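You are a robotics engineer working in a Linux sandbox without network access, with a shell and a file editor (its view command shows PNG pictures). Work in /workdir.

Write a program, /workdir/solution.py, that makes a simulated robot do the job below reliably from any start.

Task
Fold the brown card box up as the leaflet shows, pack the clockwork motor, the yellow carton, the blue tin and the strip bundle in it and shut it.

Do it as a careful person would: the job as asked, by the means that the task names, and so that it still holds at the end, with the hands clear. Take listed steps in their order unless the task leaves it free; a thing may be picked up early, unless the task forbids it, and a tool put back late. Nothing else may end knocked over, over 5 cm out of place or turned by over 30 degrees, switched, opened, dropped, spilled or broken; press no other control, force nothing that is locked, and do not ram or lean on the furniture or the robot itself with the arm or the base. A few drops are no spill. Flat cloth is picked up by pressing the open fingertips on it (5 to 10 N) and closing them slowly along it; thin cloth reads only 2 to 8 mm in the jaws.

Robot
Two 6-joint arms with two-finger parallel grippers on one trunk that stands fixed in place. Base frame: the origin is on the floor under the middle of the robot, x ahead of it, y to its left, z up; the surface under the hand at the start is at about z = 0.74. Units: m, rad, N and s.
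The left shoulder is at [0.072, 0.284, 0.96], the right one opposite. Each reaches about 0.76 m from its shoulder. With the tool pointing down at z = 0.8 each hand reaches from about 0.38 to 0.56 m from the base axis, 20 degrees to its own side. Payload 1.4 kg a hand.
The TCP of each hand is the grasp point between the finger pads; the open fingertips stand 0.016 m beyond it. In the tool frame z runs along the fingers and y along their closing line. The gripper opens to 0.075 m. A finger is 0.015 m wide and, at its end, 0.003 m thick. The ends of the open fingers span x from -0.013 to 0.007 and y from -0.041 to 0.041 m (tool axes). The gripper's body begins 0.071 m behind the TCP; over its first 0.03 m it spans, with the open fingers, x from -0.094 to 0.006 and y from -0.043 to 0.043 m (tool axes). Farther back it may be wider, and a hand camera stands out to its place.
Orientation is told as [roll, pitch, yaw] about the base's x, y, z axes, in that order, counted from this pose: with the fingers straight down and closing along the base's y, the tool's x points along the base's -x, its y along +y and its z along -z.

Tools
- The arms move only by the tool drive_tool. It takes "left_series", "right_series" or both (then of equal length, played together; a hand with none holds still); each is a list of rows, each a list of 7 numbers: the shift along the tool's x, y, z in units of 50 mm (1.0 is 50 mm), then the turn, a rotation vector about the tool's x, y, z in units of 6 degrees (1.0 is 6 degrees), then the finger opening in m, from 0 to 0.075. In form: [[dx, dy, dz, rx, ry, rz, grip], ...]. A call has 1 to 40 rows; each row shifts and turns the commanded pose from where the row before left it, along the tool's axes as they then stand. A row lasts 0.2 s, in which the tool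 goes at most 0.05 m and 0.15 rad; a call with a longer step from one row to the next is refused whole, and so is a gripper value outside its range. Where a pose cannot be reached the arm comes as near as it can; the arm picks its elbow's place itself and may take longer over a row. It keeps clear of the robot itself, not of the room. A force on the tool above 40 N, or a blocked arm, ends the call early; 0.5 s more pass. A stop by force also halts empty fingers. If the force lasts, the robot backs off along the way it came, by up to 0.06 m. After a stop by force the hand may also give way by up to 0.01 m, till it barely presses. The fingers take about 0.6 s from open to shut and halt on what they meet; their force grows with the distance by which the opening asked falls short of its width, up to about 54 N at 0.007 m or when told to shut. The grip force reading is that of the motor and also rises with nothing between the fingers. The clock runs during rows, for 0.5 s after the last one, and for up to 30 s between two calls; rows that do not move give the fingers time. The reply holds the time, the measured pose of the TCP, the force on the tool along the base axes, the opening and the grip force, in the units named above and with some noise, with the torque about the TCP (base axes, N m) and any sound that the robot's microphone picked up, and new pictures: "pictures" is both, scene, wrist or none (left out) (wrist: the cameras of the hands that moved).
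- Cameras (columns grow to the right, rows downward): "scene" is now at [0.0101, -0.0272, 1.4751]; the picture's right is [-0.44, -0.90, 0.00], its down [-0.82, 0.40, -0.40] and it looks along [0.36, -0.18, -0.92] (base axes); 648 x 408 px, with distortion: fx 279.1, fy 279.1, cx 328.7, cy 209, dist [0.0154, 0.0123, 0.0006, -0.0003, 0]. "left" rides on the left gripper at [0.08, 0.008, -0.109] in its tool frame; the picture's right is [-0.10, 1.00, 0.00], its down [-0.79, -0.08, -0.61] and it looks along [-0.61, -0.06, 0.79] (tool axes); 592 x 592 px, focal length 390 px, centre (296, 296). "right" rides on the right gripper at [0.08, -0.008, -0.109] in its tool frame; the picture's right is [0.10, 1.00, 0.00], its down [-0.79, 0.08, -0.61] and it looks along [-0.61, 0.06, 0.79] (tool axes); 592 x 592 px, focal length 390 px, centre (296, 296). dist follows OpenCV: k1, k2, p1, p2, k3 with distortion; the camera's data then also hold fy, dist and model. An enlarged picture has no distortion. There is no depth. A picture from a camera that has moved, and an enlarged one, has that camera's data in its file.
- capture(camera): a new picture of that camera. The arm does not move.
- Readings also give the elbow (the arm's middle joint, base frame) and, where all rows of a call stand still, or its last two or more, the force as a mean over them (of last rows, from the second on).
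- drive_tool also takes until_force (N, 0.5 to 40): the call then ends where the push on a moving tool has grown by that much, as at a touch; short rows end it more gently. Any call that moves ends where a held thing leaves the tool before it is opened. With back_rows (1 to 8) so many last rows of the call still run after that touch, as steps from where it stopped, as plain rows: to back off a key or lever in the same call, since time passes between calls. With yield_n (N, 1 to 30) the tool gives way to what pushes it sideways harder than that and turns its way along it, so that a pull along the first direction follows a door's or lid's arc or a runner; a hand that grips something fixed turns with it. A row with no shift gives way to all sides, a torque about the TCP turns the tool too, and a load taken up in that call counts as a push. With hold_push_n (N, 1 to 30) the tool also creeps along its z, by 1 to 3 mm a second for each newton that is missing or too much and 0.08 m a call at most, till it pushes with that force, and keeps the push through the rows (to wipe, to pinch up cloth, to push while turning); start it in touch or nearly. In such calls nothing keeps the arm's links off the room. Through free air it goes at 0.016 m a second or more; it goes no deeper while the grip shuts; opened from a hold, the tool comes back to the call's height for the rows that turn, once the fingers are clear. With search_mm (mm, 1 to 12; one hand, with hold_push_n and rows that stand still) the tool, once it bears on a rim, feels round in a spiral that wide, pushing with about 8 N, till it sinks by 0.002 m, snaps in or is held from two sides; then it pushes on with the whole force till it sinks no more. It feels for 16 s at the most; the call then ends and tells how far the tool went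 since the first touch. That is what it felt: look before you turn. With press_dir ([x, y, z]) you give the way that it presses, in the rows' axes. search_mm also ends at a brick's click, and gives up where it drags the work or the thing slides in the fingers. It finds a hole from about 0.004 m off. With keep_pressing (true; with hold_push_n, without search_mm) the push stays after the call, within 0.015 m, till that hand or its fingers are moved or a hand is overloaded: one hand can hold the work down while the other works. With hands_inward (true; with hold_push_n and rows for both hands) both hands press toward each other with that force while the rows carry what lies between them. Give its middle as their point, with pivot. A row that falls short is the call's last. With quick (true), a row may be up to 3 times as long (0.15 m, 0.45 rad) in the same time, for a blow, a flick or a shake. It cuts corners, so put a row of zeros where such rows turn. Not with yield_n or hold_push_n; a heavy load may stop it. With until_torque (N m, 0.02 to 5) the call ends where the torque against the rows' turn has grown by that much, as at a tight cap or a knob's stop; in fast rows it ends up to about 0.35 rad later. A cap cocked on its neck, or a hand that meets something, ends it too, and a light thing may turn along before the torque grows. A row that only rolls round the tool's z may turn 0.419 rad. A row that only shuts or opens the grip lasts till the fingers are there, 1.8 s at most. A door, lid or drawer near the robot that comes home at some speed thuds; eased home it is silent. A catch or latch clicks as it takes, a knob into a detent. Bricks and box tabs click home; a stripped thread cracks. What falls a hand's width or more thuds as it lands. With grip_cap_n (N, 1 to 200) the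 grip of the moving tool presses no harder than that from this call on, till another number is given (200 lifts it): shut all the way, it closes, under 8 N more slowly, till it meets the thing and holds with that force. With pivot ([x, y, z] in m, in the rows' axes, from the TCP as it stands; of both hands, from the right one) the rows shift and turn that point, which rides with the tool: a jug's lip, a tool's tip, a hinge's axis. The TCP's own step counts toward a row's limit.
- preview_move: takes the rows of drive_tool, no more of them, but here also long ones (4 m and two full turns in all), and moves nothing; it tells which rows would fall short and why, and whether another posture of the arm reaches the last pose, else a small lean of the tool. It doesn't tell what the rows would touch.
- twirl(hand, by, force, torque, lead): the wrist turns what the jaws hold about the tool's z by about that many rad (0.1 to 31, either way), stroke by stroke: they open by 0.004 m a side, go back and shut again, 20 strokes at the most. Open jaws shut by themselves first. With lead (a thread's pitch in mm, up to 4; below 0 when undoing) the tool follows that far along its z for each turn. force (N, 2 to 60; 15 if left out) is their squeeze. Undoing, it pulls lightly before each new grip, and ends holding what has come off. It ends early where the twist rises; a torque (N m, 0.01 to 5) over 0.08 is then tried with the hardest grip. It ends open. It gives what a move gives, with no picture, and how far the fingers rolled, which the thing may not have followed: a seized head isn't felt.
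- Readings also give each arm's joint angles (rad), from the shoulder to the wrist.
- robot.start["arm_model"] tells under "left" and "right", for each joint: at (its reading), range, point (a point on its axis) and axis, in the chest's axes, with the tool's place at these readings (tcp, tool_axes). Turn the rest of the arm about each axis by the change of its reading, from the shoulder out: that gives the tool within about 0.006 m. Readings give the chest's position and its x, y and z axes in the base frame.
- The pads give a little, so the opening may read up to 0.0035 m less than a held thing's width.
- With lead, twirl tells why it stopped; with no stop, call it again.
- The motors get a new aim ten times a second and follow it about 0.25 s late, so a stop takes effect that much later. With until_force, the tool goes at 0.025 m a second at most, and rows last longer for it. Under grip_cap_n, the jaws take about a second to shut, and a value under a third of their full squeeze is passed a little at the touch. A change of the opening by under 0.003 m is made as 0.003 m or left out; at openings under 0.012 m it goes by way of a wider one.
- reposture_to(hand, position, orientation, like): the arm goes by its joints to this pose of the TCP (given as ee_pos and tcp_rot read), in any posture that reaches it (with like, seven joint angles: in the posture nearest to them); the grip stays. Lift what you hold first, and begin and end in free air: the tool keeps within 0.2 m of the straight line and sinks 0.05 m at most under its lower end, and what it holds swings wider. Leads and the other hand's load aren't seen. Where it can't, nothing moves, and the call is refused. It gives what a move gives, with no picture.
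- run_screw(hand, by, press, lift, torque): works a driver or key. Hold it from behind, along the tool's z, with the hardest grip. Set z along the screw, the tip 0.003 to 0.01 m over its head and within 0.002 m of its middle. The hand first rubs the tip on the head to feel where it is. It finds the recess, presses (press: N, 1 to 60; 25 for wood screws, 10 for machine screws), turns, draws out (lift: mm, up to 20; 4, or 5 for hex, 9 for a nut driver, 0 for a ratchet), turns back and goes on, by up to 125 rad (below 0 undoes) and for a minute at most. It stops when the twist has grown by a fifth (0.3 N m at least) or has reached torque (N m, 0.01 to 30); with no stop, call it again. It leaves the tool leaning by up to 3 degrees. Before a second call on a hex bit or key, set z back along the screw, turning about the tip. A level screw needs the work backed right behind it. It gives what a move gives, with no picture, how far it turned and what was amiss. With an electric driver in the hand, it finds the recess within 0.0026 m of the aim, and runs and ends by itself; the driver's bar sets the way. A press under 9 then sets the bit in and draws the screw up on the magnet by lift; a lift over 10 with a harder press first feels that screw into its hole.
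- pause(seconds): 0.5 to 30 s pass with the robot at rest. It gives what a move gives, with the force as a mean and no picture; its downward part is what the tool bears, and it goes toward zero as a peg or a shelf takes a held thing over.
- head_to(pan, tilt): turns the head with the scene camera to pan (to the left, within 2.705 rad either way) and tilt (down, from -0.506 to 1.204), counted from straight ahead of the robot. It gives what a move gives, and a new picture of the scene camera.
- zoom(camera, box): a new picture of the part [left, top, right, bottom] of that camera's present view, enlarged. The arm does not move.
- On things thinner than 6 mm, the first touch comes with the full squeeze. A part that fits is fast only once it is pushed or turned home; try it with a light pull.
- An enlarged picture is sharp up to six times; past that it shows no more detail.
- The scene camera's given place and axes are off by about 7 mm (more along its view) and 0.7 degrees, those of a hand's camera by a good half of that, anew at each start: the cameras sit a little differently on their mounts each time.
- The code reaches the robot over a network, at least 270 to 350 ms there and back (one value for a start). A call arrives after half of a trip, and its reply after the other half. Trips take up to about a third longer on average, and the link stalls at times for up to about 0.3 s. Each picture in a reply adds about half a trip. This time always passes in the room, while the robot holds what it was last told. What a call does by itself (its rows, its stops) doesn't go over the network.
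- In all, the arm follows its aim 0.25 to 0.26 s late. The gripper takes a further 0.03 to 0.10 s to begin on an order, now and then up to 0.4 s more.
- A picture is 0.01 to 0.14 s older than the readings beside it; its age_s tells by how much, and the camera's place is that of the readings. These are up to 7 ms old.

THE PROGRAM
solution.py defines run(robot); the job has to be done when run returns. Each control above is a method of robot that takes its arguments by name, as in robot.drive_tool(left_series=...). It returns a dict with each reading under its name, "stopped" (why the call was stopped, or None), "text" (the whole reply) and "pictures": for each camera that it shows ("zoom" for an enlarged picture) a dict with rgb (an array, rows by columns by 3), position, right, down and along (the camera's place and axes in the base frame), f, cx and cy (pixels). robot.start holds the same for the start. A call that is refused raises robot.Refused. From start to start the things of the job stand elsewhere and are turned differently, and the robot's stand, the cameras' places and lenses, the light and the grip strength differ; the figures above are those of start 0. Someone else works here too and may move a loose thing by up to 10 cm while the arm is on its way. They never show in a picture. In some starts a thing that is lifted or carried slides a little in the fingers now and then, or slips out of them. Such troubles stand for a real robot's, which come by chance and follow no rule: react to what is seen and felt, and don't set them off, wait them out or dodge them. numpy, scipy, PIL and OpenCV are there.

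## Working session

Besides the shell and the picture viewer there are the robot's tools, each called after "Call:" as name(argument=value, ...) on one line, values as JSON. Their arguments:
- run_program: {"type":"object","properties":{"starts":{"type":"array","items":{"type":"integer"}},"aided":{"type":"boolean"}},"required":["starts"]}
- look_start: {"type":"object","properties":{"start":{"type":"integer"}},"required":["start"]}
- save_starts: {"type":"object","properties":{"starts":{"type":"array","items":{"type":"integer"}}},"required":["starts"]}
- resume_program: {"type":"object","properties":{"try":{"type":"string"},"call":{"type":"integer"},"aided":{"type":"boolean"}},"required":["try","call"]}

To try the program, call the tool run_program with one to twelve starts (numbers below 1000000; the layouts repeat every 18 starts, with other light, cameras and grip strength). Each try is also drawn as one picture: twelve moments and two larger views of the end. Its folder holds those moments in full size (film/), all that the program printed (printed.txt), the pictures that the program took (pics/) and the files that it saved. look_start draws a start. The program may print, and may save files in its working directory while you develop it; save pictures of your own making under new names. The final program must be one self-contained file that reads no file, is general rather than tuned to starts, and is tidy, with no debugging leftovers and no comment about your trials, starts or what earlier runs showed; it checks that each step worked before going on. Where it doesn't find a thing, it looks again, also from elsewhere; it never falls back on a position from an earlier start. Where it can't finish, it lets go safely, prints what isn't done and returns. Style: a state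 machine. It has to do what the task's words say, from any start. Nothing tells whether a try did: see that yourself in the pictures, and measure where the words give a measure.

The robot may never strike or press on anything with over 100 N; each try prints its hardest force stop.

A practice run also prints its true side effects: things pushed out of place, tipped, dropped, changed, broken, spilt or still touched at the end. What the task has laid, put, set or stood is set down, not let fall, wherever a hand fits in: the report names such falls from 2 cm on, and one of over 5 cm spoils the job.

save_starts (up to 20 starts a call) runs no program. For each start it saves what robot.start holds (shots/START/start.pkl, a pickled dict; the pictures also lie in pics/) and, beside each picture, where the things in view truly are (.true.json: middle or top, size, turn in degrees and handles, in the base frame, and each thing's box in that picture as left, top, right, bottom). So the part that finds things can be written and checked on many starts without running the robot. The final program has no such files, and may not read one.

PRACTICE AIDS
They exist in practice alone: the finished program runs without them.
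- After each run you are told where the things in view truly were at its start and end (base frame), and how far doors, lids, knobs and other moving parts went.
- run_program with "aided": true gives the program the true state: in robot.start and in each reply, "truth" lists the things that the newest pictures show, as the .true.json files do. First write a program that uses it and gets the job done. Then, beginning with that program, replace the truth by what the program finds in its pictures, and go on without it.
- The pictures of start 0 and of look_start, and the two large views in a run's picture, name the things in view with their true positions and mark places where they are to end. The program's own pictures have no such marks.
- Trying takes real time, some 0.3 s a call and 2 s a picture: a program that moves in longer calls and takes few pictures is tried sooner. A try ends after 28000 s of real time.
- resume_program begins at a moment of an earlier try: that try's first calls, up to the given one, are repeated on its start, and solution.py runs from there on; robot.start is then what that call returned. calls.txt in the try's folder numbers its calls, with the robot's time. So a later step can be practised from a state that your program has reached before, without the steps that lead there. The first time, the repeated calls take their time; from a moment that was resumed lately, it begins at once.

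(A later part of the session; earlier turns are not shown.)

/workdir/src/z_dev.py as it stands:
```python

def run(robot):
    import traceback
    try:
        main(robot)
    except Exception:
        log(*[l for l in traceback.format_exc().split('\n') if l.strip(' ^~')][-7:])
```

```bash
cd /workdir && ls && wc -l src/*.py && cat mk2.sh && cat e2.py && cat src/e_back.py
```

```text
__pycache__
cal.py
dry.py
e1.py
e2.py
e3.py
fitcol.py
geo.py
last.sh
mk.sh
mk2.sh
mont.py
pics
runs
s1.py
s2.py
s3.py
s4.py
s5.py
s6.py
shots
solution.py
src
start0
t.py
top.py
  150 src/a_kin.py
   97 src/b_box.py
  165 src/c_see.py
  122 src/d2_plan.py
  217 src/d_arm.py
  170 src/dev.py
   98 src/dev2.py
  115 src/e_back.py
  106 src/e_fold.py
   84 src/e_start.py
   95 src/kin.py
   26 src/model.py
    7 src/z_dev.py
 1452 total
#!/bin/bash
# mk2.sh exp.py [run state]
cd /workdir; cat src/a_kin.py src/b_box.py src/c_see.py src/d_arm.py src/d2_plan.py src/dev2.py src/e_*.py $1 src/z_dev.py > solution.py
if [ -n "$2" ]; then echo "STATE = '$(cat runs/$2*/state_$3.txt)'" >> solution.py; echo "$(basename runs/$2*) $(grep "== $3 " runs/$2*/log.txt | tail -1)"; else echo "STATE = None" >> solution.py; fi
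python3 -m py_compile solution.py
def away(rig, B):
    rig.move({'right': [Goal([0.3, -0.5, 0.98], tool(), 0.05)]}); snapb(rig, B); show(rig, B)
def main(robot):
    rig, more = load(robot, STATE); snapb(rig, Box(*rig.pose))
    for step in (fold_flap, away):
        step(rig, now(rig)); snapb(rig, now(rig)); now(rig); save(rig, step.__name__)


def clamp(box, name, spot, facing=1, slant=0.0, twist=0.0, grip=0.0, force=(0, 0, 0), end=1):
    """A goal for the jaws on both faces of a panel, reaching in from the lid's end of the blank (end -1: the other)."""
    R = box.frame(name)[0] @ turn(Z, slant) @ np.column_stack([facing * X, facing * end * Z, -end * Y]) @ turn(Z, twist)
    return Goal(box.on(name, (*spot, CARD / 2)) + 0.003 * R[:, 0], R, grip, force)


def back_ears(rig, B, end=152):
    hand = 'right'; other = links(rig, 'left', [rig.arms['left'].goal])
    for side, s in (('near', 1), ('far', -1)):
        name = side + ' back ear'; e0 = B.angles[name]
        def nudge(x, y, lean, z=CARD, F=(0, 0, -3.5)):
            return finger(B, hand, (s * x, y, z), lean, -s * 11, 90, 0.045, F, -s * X)
        lean, = choose(lambda l: room(rig, hand, [nudge(82, 122, l), nudge(82, 122, l, 90), nudge(8, 108, l)], other), (40, 30, 48))
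        rig.move({hand: [nudge(82, 122, lean, 90, (0, 0, 0)), nudge(82, 122, lean, 12, (0, 0, 0))]})
        rig.move({hand: [nudge(82, 122, lean), nudge(60, 122, lean, F=(-s * 2.5, 0, -3.5)), nudge(40, 122, lean, F=(-s * 3.5, 0, -3.5))]}, pace=0.012); show(rig, B, [hand])
        rig.move({hand: [nudge(8, 110, lean, 8, (-s * 2, 0, 0))]}, pace=0.012, rest=4); show(rig, B, [hand])
        rig.move({hand: [nudge(45, 124, lean, 12, (0, 0, 0)), nudge(45, 124, lean, 85, (0, 0, 0))]}); show(rig, B, [hand])
        e0 = 5
        def push(a, lean, pitch, yaw, f=None, gap=0):
            return against(B.folded({name: a}), name, (s * 106, 125), attitude(B, hand, lean, pitch, yaw), np.clip((a - e0) * 0.08, 0, 1.5) if f is None else f, gap)
        k = choose(lambda *k: room(rig, hand, [push(e0, *k, gap=14), above(push(78, *k), 0.08), push(90, *k), push(end, *k)], other), (45, 35, 55), (10, 20, 0), (90, 120, 60, 30, 0))
        P = lambda a, *m, **o: push(a, *k, *m, **o)
        rig.move({hand: [above(P(e0, gap=14), 0.08), P(e0, gap=14)]})
        rig.move({hand: [P(a) for a in [*np.linspace(e0, 40, 3), *np.linspace(60, end, 6)]]}, pace=0.015, rest=20); show(rig, B, [hand])
        rig.move({hand: [P(120, 0.5), P(95, 0), P(78, 0, 6), above(P(78, 0, 6), 0.08)]}, pace=0.025); show(rig, B, [hand])


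def back_goal(B, y, z, lean=8, g=0.04, F=(0, 0, 0), pitch=0):
    return pad(B, 0, y, z, turn(B.R @ X, -lean) @ B.tool(0, 0, pitch), g, Y, F)


def start_back(rig, B):
    P = lambda *k, **o: back_goal(B, *k, **o)
    rig.move({'right': [P(250, 110), P(346, 90), P(346, 10)]})
    rig.touch_down({'right': P(346, 0)})
    rig.move({'right': [P(346, -2), P(330, -2.5), P(334, -2.5, F=(0, -4, -1))]}, pace=0.006); show(rig, B, ['right'])
    def lift(a, t, N, f=None):
        c, s = cs(a); f = min(1.5, a * 0.1 + 0.3) if f is None else f
        return P(81.5 + 252 * c, 252 * s, t, F=N * np.array([0, -c, -s]) + f * np.array([0, -s, c]))
    for aa in ((4, 9, 15), (22, 30), (38,)):
        rig.move({'right': [lift(a, 8, min(7, 5 + a / 10)) for a in aa]}, pace=0.015, rest=2); show(rig, B, ['right'])
    rig.move({'right': [lift(25, 8, 3, f=0), lift(15, 8, 1, f=0), P(355, 60)]}, pace=0.025); show(rig, B, ['right'])


def raise_back(rig, B):
    def chain(bw, lid, fl=0, g=0.0, F=0, depth=28):
        c, s = cs(bw + lid)
        return clamp(B.folded({'back': bw, 'lid': lid, 'flap': fl}), 'flap', (0, 336 - depth), slant=-15, grip=g, force=B.R @ [0, F * c, F * s])
    g = 0.05; P = lambda *k: back_goal(B, *k, pitch=15)
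    rig.move({'right': [P(355, 20, 45, g), P(350, 1, 45, g)]})
    rig.move({'right': [P(332, 1, 45, g), P(320, 8, 48, g), P(308, 25, 50, g), P(290, 70, 52, g), chain(25, 12, 0, g), chain(25, 12)]}, pace=0.015, rest=2); show(rig, B, ['right'])
    rig.move({'right': [chain(*k) for k in ((40, 8, 0, 0, 2), (55, 4, 0, 0, 3), (70, 0, 0, 0, 3), (88, -4, -12, 0, 2))]}, pace=0.02, rest=15); show(rig, B, ['right'])
    rig.move({'right': [chain(*k) for k in ((65, 20), (45, 45), (25, 65))]}, pace=0.02, rest=15); show(rig, B, ['right'])
    rig.move({'right': [chain(32, 45), chain(32, 32, 0, 0.05), chain(32, 32, 0, 0.05, depth=-25)]}, pace=0.025); show(rig, B)


def wing_path(B, side, a, a0, depth, slant, lid, grip=0.0, out=27, twist=0):
    s = 1 if side == 'near' else -1
    return clamp(B.folded({side + ' wing': a, 'back': lid - B.angles['lid']}), side + ' wing', (s * (87 + out), 272 - depth), -s, -s * slant, twist, grip)


def front_grasp(B, z=22, grip=0.0, force=(0, 0, 0)):
    R = B.tool(0, 0, 15)
    return Goal(B.at(10, -78.2, z) + 0.003 * R[:, 0], R, grip, B.R @ np.array(force, float))


def grasp_front(rig, B):
    rig.move({'left': [front_grasp(B, 90, 0.05), front_grasp(B, 22, 0.05)]})
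    rig.move({'left': [front_grasp(B, 22, 0.014), front_grasp(B), front_grasp(B, force=(0, 0, -16))]}, rest=2)
    old = rig.arms['right'].goal
    rig.move({'right': [above(old, 0.005), above(old, 0.08), finger(B, 'right', (0, 110, 110), 30, 10, 90)]}); show(rig, B)


def place_tray(rig, B, pose=(0.435, 0.04, 160)):
    way = [Box(*(B.pose + t * (np.array(pose) - B.pose))) for t in np.linspace(0, 1, 5)]
    rig.want = pose
    rig.move({'left': [front_grasp(b) for b in way] + [front_grasp(way[-1], force=(0, 0, -16))]}, pace=0.02, spin=0.05, rest=1); show(rig, way[-1])


def fold_wings(rig, B, end=150):
    other = links(rig, 'left', [rig.arms['left'].goal])
    for side in ('near', 'far'):
        snapb(rig, B); B = now(rig); show(rig, B)
        l0 = B.angles['back'] + B.angles['lid']
        def path(slant, m, l1):
            W = lambda a, depth=19, grip=0.0, lid=None: wing_path(B, side, a, 0, depth, slant, l0 + (l1 - l0) * a / end if lid is None else lid, grip)
            entry = [Goal(W(0, d).p, W(m, d).R, 0.06) for d in (-20, 19)]
            return entry, [W(m)] + [W(a) for a in np.linspace(m, end, 7)[1:]], [W(120), W(95), W(92, 19, 0.04, l0), W(92, -25, 0.04, l0)]
        k = choose(lambda *k: (lambda a, b, c: room(rig, 'right', a + b[::3] + c[-1:], other))(*path(*k)), (8, 20, 35), (0, 15, 30), (55, 70, 40))
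        entry, fold, leave = path(*k)
        rig.move({'right': entry[:1]}); rig.move({'right': entry[1:]}, pace=0.02); show(rig, B, ['right'])
        snapb(rig, B)
        rig.move({'right': fold[:1]}, rest=2); show(rig, B, ['right'])
        rig.move({'right': fold[1:4]}, pace=0.02); show(rig, B, ['right'])
        rig.move({'right': fold[4:]}, pace=0.02, rest=20); show(rig, B, ['right'])
        rig.move({'right': leave}, pace=0.02); show(rig, B, ['right'])


def fold_flap(rig, B):
    b0, l0, f0 = (B.angles[k] for k in ('back', 'lid', 'flap'))
    def chain(bw, lid, fl, g=0.0, depth=18):
        return clamp(B.folded({'back': bw, 'lid': lid, 'flap': fl}), 'flap', (20, 336 - depth), slant=-15, grip=g)
    def push(fl, lean, g, f):
        F = B.folded({'back': 0, 'lid': 0, 'flap': fl}); n = F.frame('flap')[0][:, 2]
        p = B.local(F.on('flap', (20, 319, 0)))
        return finger(B, 'right', p, lean, 15, 0, g, n @ B.R * f, Y)
    rig.move({'right': [chain(b0, l0, f0, 0.06, -25)]})
    rig.move({'right': [chain(b0, l0, f0, 0.06), chain(b0, l0, f0)]}, pace=0.02, rest=2); show(rig, B, ['right'])
    rig.move({'right': [chain(*k) for k in ((20, 20, 30), (14, 12, 65), (8, 5, 100), (2, 0, 140))]}, pace=0.02, rest=2); show(rig, B, ['right']); snapb(rig, B)
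    for k in ((140, -35, 0.016, 5), (142, -20, 0.024, 7), (150, 0, 0.035, 8), (165, 15, 0.035, 9)):
        rig.move({'right': [push(*k)]}, pace=0.015); show(rig, B, ['right'])
    rig.move({'right': [push(178, 15, 0.035, 13)]}, pace=0.015, rest=20); show(rig, B, ['right'])
    rig.move({'right': [push(150, 15, 0.035, 3), push(120, 15, 0.045, 0), above(push(110, 15, 0.05, 0), 0.15)]}, pace=0.02); show(rig, B, ['right'])
```

```bash
cd /workdir && cat src/a_kin.py src/b_box.py
```

```text
import re

import cv2
import numpy as np
from scipy import ndimage
from scipy.optimize import least_squares
from scipy.spatial.distance import cdist
from scipy.spatial.transform import Rotation as Rot

# ---------------------------------------------------------------- arm model

HANDS = ('left', 'right')
SIDE = {'left': 1.0, 'right': -1.0}
TABLE = 0.74
UPPER, FORE, FORE_BEND, WRIST, HAND, OFFSET, TIP = 0.264, 0.2522, 0.2402, 0.0739, 0.1665, 0.044, 0.016
Q_LOW = np.array([-2.583, -1.535, 0.035, -1.535, 0.035, -2.059])
Q_HIGH = np.array([3.019, 2.059, 3.054, 1.535, 3.106, 2.059])
STIFFNESS = np.array([75.0, 75.0, 75.0, 10.5, 10.5, 10.5])
FLEX = np.array([1.0, 1.0, 1.5, 10.0, 10.0, 10.0]) / 1000
DOWN = np.diag([-1.0, 1.0, -1.0])
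X, Y, Z = np.eye(3)


def unit(v):
    v = np.asarray(v, float)
    return v / np.linalg.norm(v)


def rot(axis, angle):
    x, y, z = unit(axis)
    K = np.array([[0, -z, y], [z, 0, -x], [-y, x, 0]])
    return np.eye(3) + np.sin(angle) * K + (1 - np.cos(angle)) * K @ K


def turn(axis, degrees):
    return rot(axis, np.radians(degrees))


def rotvec(R):
    return Rot.from_matrix(R).as_rotvec()


def matrix(v):
    return Rot.from_rotvec(v).as_matrix()


def fk(hand, q):
    """Fingertip position, tool axes, and the joints' places and axes."""
    s = SIDE[hand]
    out = np.array([np.cos(q[0]), -s * np.sin(q[0]), 0.0])
    across = np.array([-out[1], out[0], 0.0])

    def link(angle):
        return out * np.sin(angle) + Z * np.cos(angle)

    shoulder = np.array([0.06, 0.3 * s, 0.96]) + 0.02 * out
    elbow = shoulder + UPPER * link(q[1])
    wrist = elbow + FORE * link(q[1] + q[2] - FORE_BEND)
    pitch = q[1] + q[2] + q[3]
    knuckle = wrist + WRIST * link(pitch)
    R = np.column_stack([link(pitch + np.pi / 2), across, link(pitch)])
    axes = [-s * Z, across, across, across, -s * R[:, 0]]
    R = R @ rot(X, -s * (q[4] - np.pi / 2)) @ rot(Z, -s * q[5])
    places = np.array([shoulder - 0.02 * out, shoulder, elbow, wrist, knuckle, knuckle])
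    return knuckle + (HAND + TIP) * R[:, 2] + OFFSET * R[:, 0], R, places, np.array(axes + [-s * R[:, 2]])


def ik(hand, p, R):
    """Joint angles for a fingertip pose and the least room left to a joint's end (below 0: out of reach)."""
    s = SIDE[hand]
    z = R[:, 2]
    knuckle = p - (HAND + TIP) * z - OFFSET * R[:, 0] - np.array([0.06, 0.3 * s, 0.96])
    azimuth = np.arctan2(knuckle[1], knuckle[0])
    out = np.array([np.cos(azimuth), np.sin(azimuth), 0.0])
    across = np.array([-out[1], out[0], 0.0])
    pitch = np.arctan2(z @ out, z[2]) % (2 * np.pi)
    lean = np.arcsin(np.clip(-z @ across, -1, 1))
    frame = np.column_stack([out * np.cos(pitch) - Z * np.sin(pitch), across, out * np.sin(pitch) + Z * np.cos(pitch)])
    rest = (frame @ rot(X, lean)).T @ R
    a = knuckle @ out - 0.02 - WRIST * np.sin(pitch)
    b = knuckle[2] - WRIST * np.cos(pitch)
    c = (a * a + b * b - UPPER ** 2 - FORE ** 2) / (2 * UPPER * FORE)
    bend = np.arccos(np.clip(c, -1, 1))
    lift = np.arctan2(a, b) - np.arctan2(FORE * np.sin(bend), UPPER + FORE * np.cos(bend))
    q = np.array([-s * azimuth, lift, bend + FORE_BEND, pitch - lift - bend - FORE_BEND, np.pi / 2 - s * lean,
                  -s * np.arctan2(rest[1, 0], rest[0, 0])])
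    return q, min((q - Q_LOW).min(), (Q_HIGH - q).min(), bend - 0.15 if c < 1 else 0.85 - c)


def jacobian(hand, q):
    p, _, places, axes = fk(hand, q)
    return np.vstack([np.cross(axes, p - places).T, axes.T])


def holding_torque(hand, q):
    """Joint torques that bear the arm's own weight."""
    p, R, places, axes = fk(hand, q)
    masses = [(1, 1.5, (places[1] + places[2]) / 2), (2, 1.0, (places[2] + places[3]) / 2),
              (3, 0.85, places[4]), (5, 0.8, p + R @ [-0.03, 0, -0.126])]
    torque = np.zeros(6)
    for last, mass, middle in masses:
        torque[:last + 1] += 9.81 * mass * np.cross(axes, middle - places)[:last + 1, 2]
    return torque


# Capsules round the links: link, two ends and radius (mm). Link 3 is the hand, link 4 a finger.
LINKS = [(0, (0, 0, 0), (0, 0, 264), 45), (0, (0, 0, 250), (0, 0, 264), 90), (1, (-61, -8, 36), (6, 5, 242), 37), (2, (0, -9, -17), (-9, 0, 8), 49),
         (2, (-69, 0, 73), (5, 0, 62), 35), (3, (-44, 0, -166), (-44, 0, -126), 28), (3, (-84, -42, -102), (-84, 42, -116), 10),
         (3, (-5, -38, -106), (-5, 38, -106), 10), (3, (83, 0, -143), (-20, 0, -144), 6), (3, (84, 0, -126), (95, 0, -140), 14),
         (4, (0, 0, -2), (0, 14, -78), 6), (4, (-6, 0, -6), (-66, 10, -84), 6)]


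def capsules(hand, q, opening):
    p, R, places, axes = fk(hand, q)
    frames = []
    for a, b in zip(places[1:4], places[2:5]):
        z = unit(b - a)
        frames.append((a, np.column_stack([np.cross(axes[1], z), axes[1], z])))
    frames.append((p, R))
    out = []
    for link, a, b, radius in LINKS:
        for m in (1, -1) if link == 4 else (1,):
            origin, M = frames[min(link, 3)]
            origin = origin + (link == 4) * m * opening / 2 * M[:, 1]
            out.append(np.r_[origin + M @ np.multiply(a, (1, m, 1)) / 1000, origin + M @ np.multiply(b, (1, m, 1)) / 1000, radius / 1000])
    return np.array(out)


def clearance(one, two):
    d1, d2 = (one[:, 3:6] - one[:, :3])[:, None], (two[:, 3:6] - two[:, :3])[None]
    r = one[:, None, :3] - two[None, :, :3]
    a, e = (d1 * d1).sum(-1), (d2 * d2).sum(-1)
    f, c, b = (d2 * r).sum(-1), (d1 * r).sum(-1), (d1 * d2).sum(-1)
    s = np.clip((b * f - c * e) / (a * e - b * b + 1e-14), 0, 1)
    t = np.clip((b * s + f) / e, 0, 1)
    s = np.clip((b * t - c) / a, 0, 1)
    return (np.linalg.norm(r + d1 * s[..., None] - d2 * t[..., None], axis=-1) - one[:, None, 6] - two[None, :, 6]).min()


def beads(parts, count=5):
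    """Capsules as rows of spheres: middles and radii."""
    t = np.linspace(0, 1, count)[:, None, None]
    return (parts[:, :3] * (1 - t) + parts[:, 3:6] * t).reshape(-1, 3), np.tile(parts[:, 6], count)


def body_clearance(parts):
    middles, radii = beads(parts[2:])
    return (np.hypot(np.maximum(middles[:, 0] - 0.165, 0), np.maximum(middles[:, 2] - 0.878, 0)) - radii).min()


# ---------------------------------------------------------------- box model
# Box axes (mm): origin on the table under the middle of the base, y toward the lid, z up.

CARD = 3.0


def mirrored(points):
    return points + [(-x, y) for x, y in points[::-1]]


def make_panels():
    """Each panel's parent, a point on its crease, the crease's axis and its outline on the flat blank."""
    panels = {
        'base': (None, (0, 0), (1, 0), mirrored([(91.5, -81.5), (91.5, 81.5)])),
        'front': ('base', (0, -81.5), (-1, 0), mirrored([(93, -136.7), (93, -81.5)])),
        'top': ('front', (0, -136.7), (-1, 0), mirrored([(89.4, -143.3), (89.4, -136.7)])),
        'inner': ('top', (0, -143.3), (-1, 0), mirrored([(33, -197), (35, -200), (66, -200), (68, -197), (87.2, -197), (89.3, -143.3)])),
        'back': ('base', (0, 81.5), (1, 0), mirrored([(92.8, 81.5), (92.8, 136.7)])),
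        'lid': ('back', (0, 136.7), (1, 0), mirrored([(88, 136.7), (88, 289.7)])),
        'flap': ('lid', (0, 289.7), (1, 0), mirrored([(83, 289.7), (70.4, 335.8)])),
    }
    side = [(91.5, -78.3), (146.8, -78.3), (146.8, 78.3), (91.5, 78.3)]
    ear = [(94.8, 78.3), (145, 78.3), (145, 118.5), (135.4, 138), (94.8, 138)]
    wing = [(87, 143.3), (97, 145.8), (106, 151.5), (113.7, 160.4), (123, 173.8), (134, 194.2), (134, 263.8), (87, 283.3)]
    for s, name in ((1, 'near'), (-1, 'far')):
        panels[name] = ('base', (s * 91.5, 0), (0, -s), [(s * x, y) for x, y in side[::s]])
        panels[name + ' back ear'] = (name, (0, 78.3), (1, 0), [(s * x, y) for x, y in ear[::s]])
        panels[name + ' front ear'] = (name, (0, -78.3), (-1, 0), [(s * x, -y) for x, y in ear[::-s]])
        panels[name + ' wing'] = ('lid', (s * 87, 0), (0, -s), [(s * x, y) for x, y in wing[::s]])
    return panels


PANELS = make_panels()


def inside(polygon, points):
    a = np.asarray(polygon, float)
    b = np.roll(a, -1, 0)
    x, y = points[:, :1], points[:, 1:2]
    crossing = ((a[:, 1] > y) != (b[:, 1] > y)) & (x < a[:, 0] + (y - a[:, 1]) * (b - a)[:, 0] / ((b - a)[:, 1] + 1e-9))
    return crossing.sum(1) % 2 == 1


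def cut_edges(name, step=5.0):
    """Points along a panel's cut edges on the flat blank, with their outward normals."""
    corners = np.array(PANELS[name][3], float)
    points, normals = [], []
    for a, b in zip(corners, np.roll(corners, -1, 0)):
        length = np.linalg.norm(b - a)
        along = (b - a) / length
        for s in np.arange(2.5, length - 2, step):
            points.append(a + s * along)
            normals.append((along[1], -along[0]))
    points, normals = np.reshape(points, (-1, 2)), np.reshape(normals, (-1, 2))
    joined = np.any([inside(panel[3], points + 0.8 * normals) for panel in PANELS.values()], 0)
    return points[~joined], normals[~joined]


EDGES = {name: cut_edges(name) for name in PANELS}


class Box:
    """Where the box stands and how far each crease is folded (degrees)."""

    def __init__(self, x, y, yaw, angles=None):
        self.pose = np.array([x, y, yaw], float)
        self.origin = np.array([x, y, TABLE])
        self.R = turn(Z, yaw)
        self.angles = dict.fromkeys(PANELS, 0.0) | (angles or {})

    def folded(self, angles):
        return Box(*self.pose, self.angles | angles)

    def at(self, x, y, z):
        return self.origin + self.R @ [x, y, z] / 1000

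    def local(self, p):
        return (p - self.origin) @ self.R * 1000

    def frame(self, name):
        """Rotation and shift that take a panel's points from the flat blank (m) to the room."""
        parent, pivot, axis, _ = PANELS[name]
        if parent is None:
            return self.R, self.origin
        R, shift = self.frame(parent)
        fold, pivot = turn([*axis, 0], self.angles[name]), np.array([*pivot, CARD / 2]) / 1000
        return R @ fold, shift + R @ (pivot - fold @ pivot)

    def on(self, name, points):
        R, shift = self.frame(name)
        return np.asarray(points, float) @ R.T / 1000 + shift

    def tool(self, yaw, about_x=0.0, about_y=0.0):
        """Tool axes: fingers down, camera on the box's +x, turned by yaw, then tilted about the box's axes."""
        return self.R @ turn(Y, about_y) @ turn(X, about_x) @ turn(Z, yaw + 180) @ DOWN
```

```bash
cd /workdir && cat src/c_see.py src/d_arm.py
```

```text
# ---------------------------------------------------------------- pictures


class View:
    """A picture with its camera. The rows of axes are the picture's right, its down and its line of sight."""

    def __init__(self, picture, gain):
        self.rgb = np.asarray(picture['rgb'], np.float32) * np.float32(gain)
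        self.position = np.array(picture['position'], float)
        self.axes = matrix(rotvec(np.array([picture[k] for k in ('right', 'down', 'along')], float)))
        self.focal = np.array([picture['f'], picture.get('fy', picture['f'])])
        self.centre = np.array([picture['cx'], picture['cy']], float)
        self.dist = picture.get('dist')
        self.size = np.array(self.rgb.shape[1::-1])

    def moved(self, change):
        view = object.__new__(View)
        view.__dict__.update(self.__dict__, position=self.position + change[:3], axes=self.axes @ matrix(change[3:6]).T)
        return view

    def project(self, points):
        local = (points - self.position) @ self.axes.T
        xy = local[..., :2] / np.maximum(local[..., 2:], 1e-3)
        if self.dist is not None:
            k1, k2, p1, p2, k3 = self.dist
            x, y = xy[..., 0], xy[..., 1]
            r2 = x * x + y * y
            radial = 1 + r2 * (k1 + r2 * (k2 + r2 * k3))
            xy = np.stack([x * radial + 2 * p1 * x * y + p2 * (r2 + 2 * x * x), y * radial + p1 * (r2 + 2 * y * y) + 2 * p2 * x * y], -1)
        return self.centre + self.focal * xy

    def ray(self, pixel):
        return unit(np.r_[(np.asarray(pixel) - self.centre) / self.focal, 1.0] @ self.axes)

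    def shows(self, pixels, margin=3):
        return ((pixels > margin) & (pixels < self.size - margin)).all(-1)

    def sample(self, pixels):
        at = np.clip(pixels - 0.5, -9, 2000).astype(np.float32)
        return cv2.remap(self.rgb, at[..., 0], at[..., 1], cv2.INTER_LINEAR)


def white_balance(camera, picture):
    """Gains that turn grey things grey: the walls and arms for the head camera, the gripper's body for a hand's."""
    rgb = np.asarray(picture['rgb'], float)
    pixels = rgb.reshape(-1, 3)
    bright = pixels.sum(1) > np.percentile(pixels.sum(1), 75)
    grey = np.median(pixels[bright], 0) if camera == 'scene' else rgb[510:, 130:460].mean((0, 1))
    return grey.mean() / grey


def warmth(rgb):
    """About 0.16 on the brown card, 0 on the robot and -0.1 on the table."""
    return (rgb[..., 0] - rgb[..., 2]) / (rgb.sum(-1) + 10)


def is_card(rgb):
    red, green, blue = np.moveaxis(rgb, -1, 0)
    return (warmth(rgb) > 0.09) & (warmth(rgb) < 0.27) & (green > blue + 0.25 * (red - blue)) & (green < red + 3)


def table_grid(cell, x_range=(0.05, 0.85), y_range=(-0.75, 0.7), height=0.0):
    x, y = np.meshgrid(np.arange(*x_range, cell), np.arange(*y_range, cell), indexing='ij')
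    return np.stack([x, y, np.full_like(x, TABLE + height)], -1)


def find_blank(view, cell=0.006):
    """The flat blank's place, roughly, by laying its outline over the table seen from above."""
    grid = table_grid(cell, (-0.3, 1.15), (-0.8, 0.8))
    rgb = view.sample(view.project(grid))
    evidence = is_card(rgb).astype(np.float32) - (warmth(rgb) < -0.04)
    half = int(0.37 / cell)
    best = (0.0, None)
    for yaw in range(0, 360, 3):
        mask = np.zeros((2 * half + 1,) * 2, np.uint8)
        for panel in PANELS.values():
            corners = np.array(panel[3]) @ turn(Z, yaw)[:2, :2].T / 1000 / cell + half
            cv2.fillPoly(mask, [np.round(corners[:, ::-1] * 16).astype(np.int32)], 1, shift=4)
        pattern = 2.0 * mask - cv2.dilate(mask, np.ones((7, 7), np.uint8))
        score = cv2.matchTemplate(evidence, pattern.astype(np.float32), cv2.TM_CCORR) / mask.sum()
        i, j = np.unravel_index(score.argmax(), score.shape)
        if score[i, j] > best[0]:
            best = (score[i, j], Box(*grid[i + half, j + half, :2], yaw))
    return best[1] if best[0] > 0.55 else None


def blank_outline(box):
    points = np.vstack([EDGES[name][0] for name in PANELS])
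    normals = np.vstack([EDGES[name][1] for name in PANELS])
    free = ~np.any([inside(panel[3], points + 4 * normals) for panel in PANELS.values()], 0)
    return box.on('base', np.c_[points[free], np.full(free.sum(), CARD)]), np.c_[normals[free], np.zeros(free.sum())] @ box.R.T


def image_normals(view, points, outward, tangent):
    pixels = view.project(points)
    along = view.project(points + 0.001 * tangent) - pixels
    normals = along[:, ::-1] * [1, -1] / (np.linalg.norm(along, axis=1, keepdims=True) + 1e-9)
    return pixels, normals * np.sign(((view.project(points + 0.001 * outward) - pixels) * normals).sum(1, keepdims=True))


def card_rim(view, pixels, normals, reach):
    """Along each normal, the place where card gives way to table, and whether there is one."""
    steps = np.arange(-reach - 4, reach + 10.1, 0.5)
    rgb = view.sample(pixels[:, None] + normals[:, None] * steps[:, None])
    warm = warmth(rgb)
    fall = -ndimage.gaussian_filter1d(rgb[..., 0] - rgb[..., 2], 1.5, axis=1, order=1)
    fits = (np.roll(warm, 6, 1) > 0.09) & (np.min([np.roll(warm, -k, 1) for k in (6, 10, 14, 19)], 0) < -0.035)
    score = np.where(fits & (np.abs(steps) <= reach), fall, 0)
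    rows, k = np.arange(len(pixels)), np.clip(score.argmax(1), 1, len(steps) - 2)
    before, peak, after = fall[rows, k - 1], fall[rows, k], fall[rows, k + 1]
    offset = steps[k] + 0.5 * np.clip((before - after) / (2 * (before - 2 * peak + after) - 1e-9), -1, 1)
    return pixels + normals * offset[:, None], (score[rows, k] > 1.5) & view.shows(pixels)


def locate_camera(view, box, reaches, spread):
    """Shift and turn of the camera that lay the flat blank's outline on the picture, with their weight matrix."""
    points, outward = blank_outline(box)
    change = np.zeros(6)
    for reach in reaches:
        pixels, normals = image_normals(view.moved(change), points, outward, np.cross(Z, outward))
        rim, found = card_rim(view, pixels, normals, reach)
        if found.sum() < 40:
            return None

        def misfit(x):
            return np.r_[((view.moved(x).project(points[found]) - rim[found]) * normals[found]).sum(1), x / spread]

        fit = least_squares(misfit, change, loss='cauchy', f_scale=max(reach / 5, 0.6), x_scale=0.002, max_nfev=12)
        change = fit.x
    if np.percentile(np.abs(fit.fun), 70) > 0.8:
        return None
    return change, fit.jac[:-6].T @ fit.jac[:-6]


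def finger_apexes(view):
    """Pixels of the two open fingertips in a hand camera's picture with card behind them."""
    warm = cv2.GaussianBlur(warmth(view.rgb), (0, 0), 0.8)
    apexes = []
    for left in (150, 360):
        window = warm[205:310, left:left + 90]
        finger, card = np.percentile(window[-30:], 10), np.median(window[:20])
        mask = cv2.resize(window, None, fx=4, fy=4, interpolation=cv2.INTER_CUBIC) < (finger + card) / 2
        labels, _ = ndimage.label(cv2.morphologyEx(mask.astype(np.uint8), cv2.MORPH_OPEN, np.ones((9, 9), np.uint8)))
        v, u = np.nonzero(labels == np.bincount(labels[-1], minlength=2)[1:].argmax() + 1)
        if card - finger < 0.06 or len(v) < 2000 or v.min() < 8:
            return None
        top = v < v.min() + 16
        apexes.append((left + (u[top].mean() + 0.5) / 4, 205 + (v[top].mean() + 0.5) / 4))
    return np.array(apexes)


def is_table(rgb):
    red, green, blue = np.moveaxis(rgb, -1, 0)
    return (warmth(rgb) < -0.045) & (green > red + 0.3 * (blue - red))


def table_extent(view, box, cell=0.005):
    """The table's near edge (x) and its left end (y), as far as the picture shows them."""
    grid = table_grid(cell, y_range=(-0.9, 0.9))
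    blue = cv2.morphologyEx(is_table(view.sample(view.project(grid))).astype(np.uint8), cv2.MORPH_OPEN, np.ones((5, 5), np.uint8))
    labels, _ = ndimage.label(blue)
    seen = grid[(np.bincount(labels.ravel()) > 300)[labels] & (labels > 0)]
    return np.percentile(seen[:, 0], 0.5), max(np.percentile(seen[:, 1], 99.9), box.origin[1] + 0.35)


# ---------------------------------------------------------------- arms

OPEN = 0.075
APEX = np.array([0.006, 0.0, -0.002])


class Failed(Exception):
    """A step did not work out."""


class Goal:
    """A true fingertip pose, the opening, and the force with which the hand is to push there."""

    def __init__(self, p, R, grip=0.0, force=(0, 0, 0)):
        self.p, self.R, self.grip, self.force = np.array(p, float), R, grip, np.array(force, float)

    def but(self, shift=(0, 0, 0), **changes):
        return Goal(**(dict(p=self.p + shift, R=self.R, grip=self.grip, force=self.force) | changes))

    def toward(self, other, t):
        return Goal(self.p + t * (other.p - self.p), matrix(t * rotvec(other.R @ self.R.T)) @ self.R,
                    self.grip + t * (other.grip - self.grip), self.force + t * (other.force - self.force))


class Arm:
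    """Turns true poses into commands, and readings into true poses, with the arm's measured faults."""

    def __init__(self, hand, reply):
        self.hand = hand
        self.offset = np.zeros(6)
        self.mount = np.zeros(6)
        self.bias = np.zeros(3)
        self.rebase(reply)

    def reading(self, reply):
        R = Rot.from_euler('xyz', reply[self.hand + '_tcp_rot']).as_matrix() @ DOWN
        return np.array(reply[self.hand + '_ee_pos']) + TIP * R[:, 2], R

    def rebase(self, reply):
        self.command = self.reading(reply)
        self.update(reply)
        self.goal = Goal(self.p, self.R, self.opening)

    def update(self, reply):
        self.q = ik(self.hand, *self.reading(reply))[0]
        self.opening = reply[self.hand + '_opening']
        torque = STIFFNESS * (ik(self.hand, *self.command)[0] - self.q)
        self.sag = FLEX * (holding_torque(self.hand, self.q) + torque)
        self.p, self.R = fk(self.hand, self.q + self.offset - self.sag)[:2]
        self.p -= self.bias
        self.force = np.linalg.lstsq(jacobian(self.hand, self.q)[:3].T / [[4], [4], [4], [1], [1], [1]], torque / [4, 4, 4, 1, 1, 1], rcond=None)[0]

    def joints_for(self, goal):
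        q = ik(self.hand, goal.p + self.bias, goal.R)[0]
        torque = jacobian(self.hand, q)[:3].T @ goal.force
        return q - self.offset + FLEX * (holding_torque(self.hand, q) + torque) + torque / STIFFNESS

    def command_for(self, goal):
        return fk(self.hand, self.joints_for(goal))[:2]

    def room(self, goal):
        return min(ik(self.hand, goal.p, goal.R)[1], ik(self.hand, *self.command_for(goal))[1])

    def row(self, goal):
        (p0, R0), (p1, R1) = self.command, self.command_for(goal)
        self.command, self.goal = (p1, R1), goal
        shift = R0.T @ (p1 - TIP * R1[:, 2] - p0 + TIP * R0[:, 2])
        return [*map(float, shift / 0.05), *map(float, rotvec(R0.T @ R1) / np.radians(6)), float(np.clip(goal.grip, 0, OPEN))]

    def camera_change(self, view, q, sag, offset, mount):
        """Shift and turn from where a hand camera is read to be to where it truly is."""
        (p0, R0), (p1, R1) = fk(self.hand, q)[:2], fk(self.hand, q + offset - sag)[:2]
        position = p1 + R1 @ (mount[:3] + matrix(mount[3:]) @ R0.T @ (view.position - p0))
        return np.r_[position - view.position, rotvec(R1 @ matrix(mount[3:]) @ R0.T)]

    def true_view(self, view):
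        return view.moved(self.camera_change(view, self.q, self.sag, self.offset, self.mount))

    def measure_mount(self, view):
        """Finds the camera's place against the open fingertips that it sees."""
        apexes = finger_apexes(view)
        if apexes is None:
            return None
        p, R = fk(self.hand, self.q)[:2]
        rays = np.array([view.ray(apex) @ R for apex in apexes])
        depth = np.linalg.lstsq(np.c_[-rays[0], rays[1]], [0, self.opening + 0.0026, 0], rcond=None)[0]
        error = APEX - (view.position - p) @ R - depth @ rays / 2
        return error if np.abs(error).max() < 0.012 else None


class Rig:
    """Both arms and the cameras."""

    def __init__(self, robot):
        self.robot = robot
        self.reply = robot.start
        self.arms = {hand: Arm(hand, robot.start) for hand in HANDS}
        self.gain = {camera: white_balance(camera, picture) for camera, picture in robot.start['pictures'].items()}
        self.scene = View(robot.start['pictures']['scene'], self.gain['scene'])
        self.scene_change = np.zeros(6)
        self.edge, self.wall, self.leaflet = 0.2, 0.38, 0.52

    def rows_needed(self, hand, a, b, pace, spin):
        (p0, R0), (p1, R1) = self.arms[hand].command_for(a), self.arms[hand].command_for(b)
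        return max(np.linalg.norm(p1 - p0) / pace, np.linalg.norm(rotvec(R0.T @ R1)) / spin)

    def plan(self, tracks, pace, spin):
        now = {hand: self.arms[hand].goal for hand in tracks}
        rows = {hand: [] for hand in tracks}
        for k in range(max(map(len, tracks.values()))):
            then = {hand: track[min(k, len(track) - 1)] or now[hand] for hand, track in tracks.items()}
            count = int(max(self.rows_needed(hand, now[hand], then[hand], pace, spin) for hand in tracks)) + 1
            for hand in tracks:
                rows[hand] += [now[hand].toward(then[hand], (i + 1) / count) for i in range(count)]
            now = then
        return rows

    def move(self, tracks, pace=0.035, spin=0.11, rest=0, carrying=False, **options):
        """Plays each hand's list of goals (None: stay), in step with the other's; pace and spin are per row."""
        rows = {hand: goals + goals[-1:] * rest for hand, goals in self.plan(tracks, pace, spin).items()}
        restarts = 0
        while any(rows.values()):
            series = {hand + '_series': [self.arms[hand].row(goal) for goal in goals[:40]] for hand, goals in rows.items()}
            last = max(map(len, rows.values())) <= 40
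            self.reply = self.robot.drive_tool(**series, **{key: value for key, value in options.items() if key != 'pictures' or last})
            stop = self.reply['stopped'] or ('out of reach' if 'out of reach' in self.reply['text'] else None)
            if stop is None:
                for arm in self.arms.values():
                    arm.update(self.reply)
                    if np.linalg.norm(arm.force + self.reply[arm.hand + '_ft_force']) > 14: log('ODD', arm.hand, arm.force, self.reply[arm.hand + '_ft_force'])
                rows = {hand: goals[40:] for hand, goals in rows.items()}
                continue
            log('CUT', stop, [l for l in self.reply['text'].split('\n') if 'reach' in l])
            wanted = {hand: [arm.goal] for hand, arm in self.arms.items()}
            for arm in self.arms.values():
                arm.rebase(self.reply)
            row = re.search(r'row (\d+)', stop)
            restarts += 1
            if carrying or 'left the tool' not in stop or row is None or restarts > 4:
                raise Failed('a move was cut short: ' + stop)
            rows = self.plan(wanted | {hand: goals[int(row[1]) - 1:] for hand, goals in rows.items()}, pace, spin)

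    def touch_down(self, goals, others={}):
        """Lowers fingertips on to the surface that their goals lie on, and learns how far their heights are off."""
        self.move({hand: [goal.but(shift=(0, 0, -0.006), force=(0, 0, -1.5))] for hand, goal in goals.items()} | others, pace=0.012, rest=1)
        for hand, goal in goals.items():
            arm = self.arms[hand]
            error = np.clip(arm.p[2] - goal.p[2], -0.006, 0.009)
            arm.bias[2] += error
            arm.goal = arm.goal.but(shift=(0, 0, -error))
            arm.update(self.reply)
            log('   touch', hand, round(error * 1000, 1), round(arm.bias[2] * 1000, 1), arm.force)

    def hand_view(self, hand):
        picture = self.reply['pictures'].get(hand) or self.robot.capture(camera=hand)['pictures'][hand]
        return View(picture, self.gain[hand])

    def aim_head(self, pan, tilt):
        self.scene = View(self.robot.head_to(pan=pan, tilt=tilt)['pictures']['scene'], self.gain['scene'])
        return self.scene

    def close_view(self, points, margin=8):
        """The head camera's enlarged picture round some points."""
        pixels = self.scene.moved(self.scene_change).project(np.asarray(points))
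        low, high = np.maximum(pixels.min(0) - margin, 0), np.minimum(pixels.max(0) + margin, self.scene.size)
        picture = self.robot.zoom(camera='scene', box=[int(v) for v in (*low, *high)])['pictures']['zoom']
        return View(picture, self.gain['scene']).moved(self.scene_change)


def calibrate(rig, box, shots):
    """Fits the blank's place and the faults of arms and cameras to the places found for the cameras."""
    guess = box.pose

    def misfit(x):
        centre, spin = box.origin + [x[0], x[1], 0], rot(Z, x[2])
        parts = [x[3:6] / 0.005, x[6:9] / 0.008]
        for i in range(2):
            parts += [x[9 + 9 * i:15 + 9 * i] / [0.01, 0.01, 0.025, 0.03, 0.03, 0.04], x[15 + 9 * i:18 + 9 * i] / 0.005]
        for hand, view, q, sag, found, weight in shots:
            if hand is None:
                change = x[3:9]
            else:
                arm, own = rig.arms[hand], x[9 + 9 * HANDS.index(hand):][:9]
                change = arm.camera_change(view, q, sag, own[:6], np.r_[arm.mount[:3], own[6:]])
            position = box.origin + spin.T @ (view.position + change[:3] - centre)
            parts.append(weight @ np.r_[position - view.position - found[:3], rotvec(spin.T @ matrix(change[3:]) @ matrix(found[3:]).T)])
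        return np.concatenate(parts)

    fit = least_squares(misfit, np.zeros(27), loss='soft_l1', f_scale=2.0, x_scale=0.005, max_nfev=20)
    x = fit.x
    rig.scene_change = x[3:9]
    for i, hand in enumerate(HANDS):
        arm = rig.arms[hand]
        arm.offset, arm.mount[3:] = x[9 + 9 * i:15 + 9 * i], x[15 + 9 * i:18 + 9 * i]
        arm.goal = Goal(*fk(hand, ik(hand, *arm.command)[0] + arm.offset - arm.sag)[:2], arm.goal.grip)
        arm.update(rig.reply)
    log('calibrated', np.abs(fit.fun).max().round(1), np.sqrt((fit.fun ** 2).mean()).round(2), (x[:9] * 1000).round(1), [(np.degrees(a.offset).round(1), (a.mount * 1000).round(1)) for a in rig.arms.values()])
    return Box(guess[0] + x[0], guess[1] + x[1], guess[2] + np.degrees(x[2]))


def shot(rig, hand, view, box):
    """One picture's evidence for calibrate, or None if the blank's outline is not found in it."""
    if hand is None:
        found, play = locate_camera(view, box, (20, 8, 4, 3), np.repeat([0.01, 0.015], 3)), 1e-8 * np.eye(6)
        q = sag = None
    else:
        found = locate_camera(view, box, (45, 25, 12, 6, 3, 3), np.repeat([0.012, 0.06], 3))
        q, sag = rig.arms[hand].q, rig.arms[hand].sag
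        _, _, places, axes = fk(hand, q)
        lever = np.vstack([np.cross(axes, view.position - places).T, axes.T])
        play = lever @ lever.T * 0.0025 ** 2 + 1e-7 * np.eye(6)
    if found is None:
        return None
    spread = np.linalg.inv(found[1] + np.eye(6)) + play
    return hand, view, q, sag, found[0], np.linalg.cholesky(np.linalg.inv(spread)).T
```

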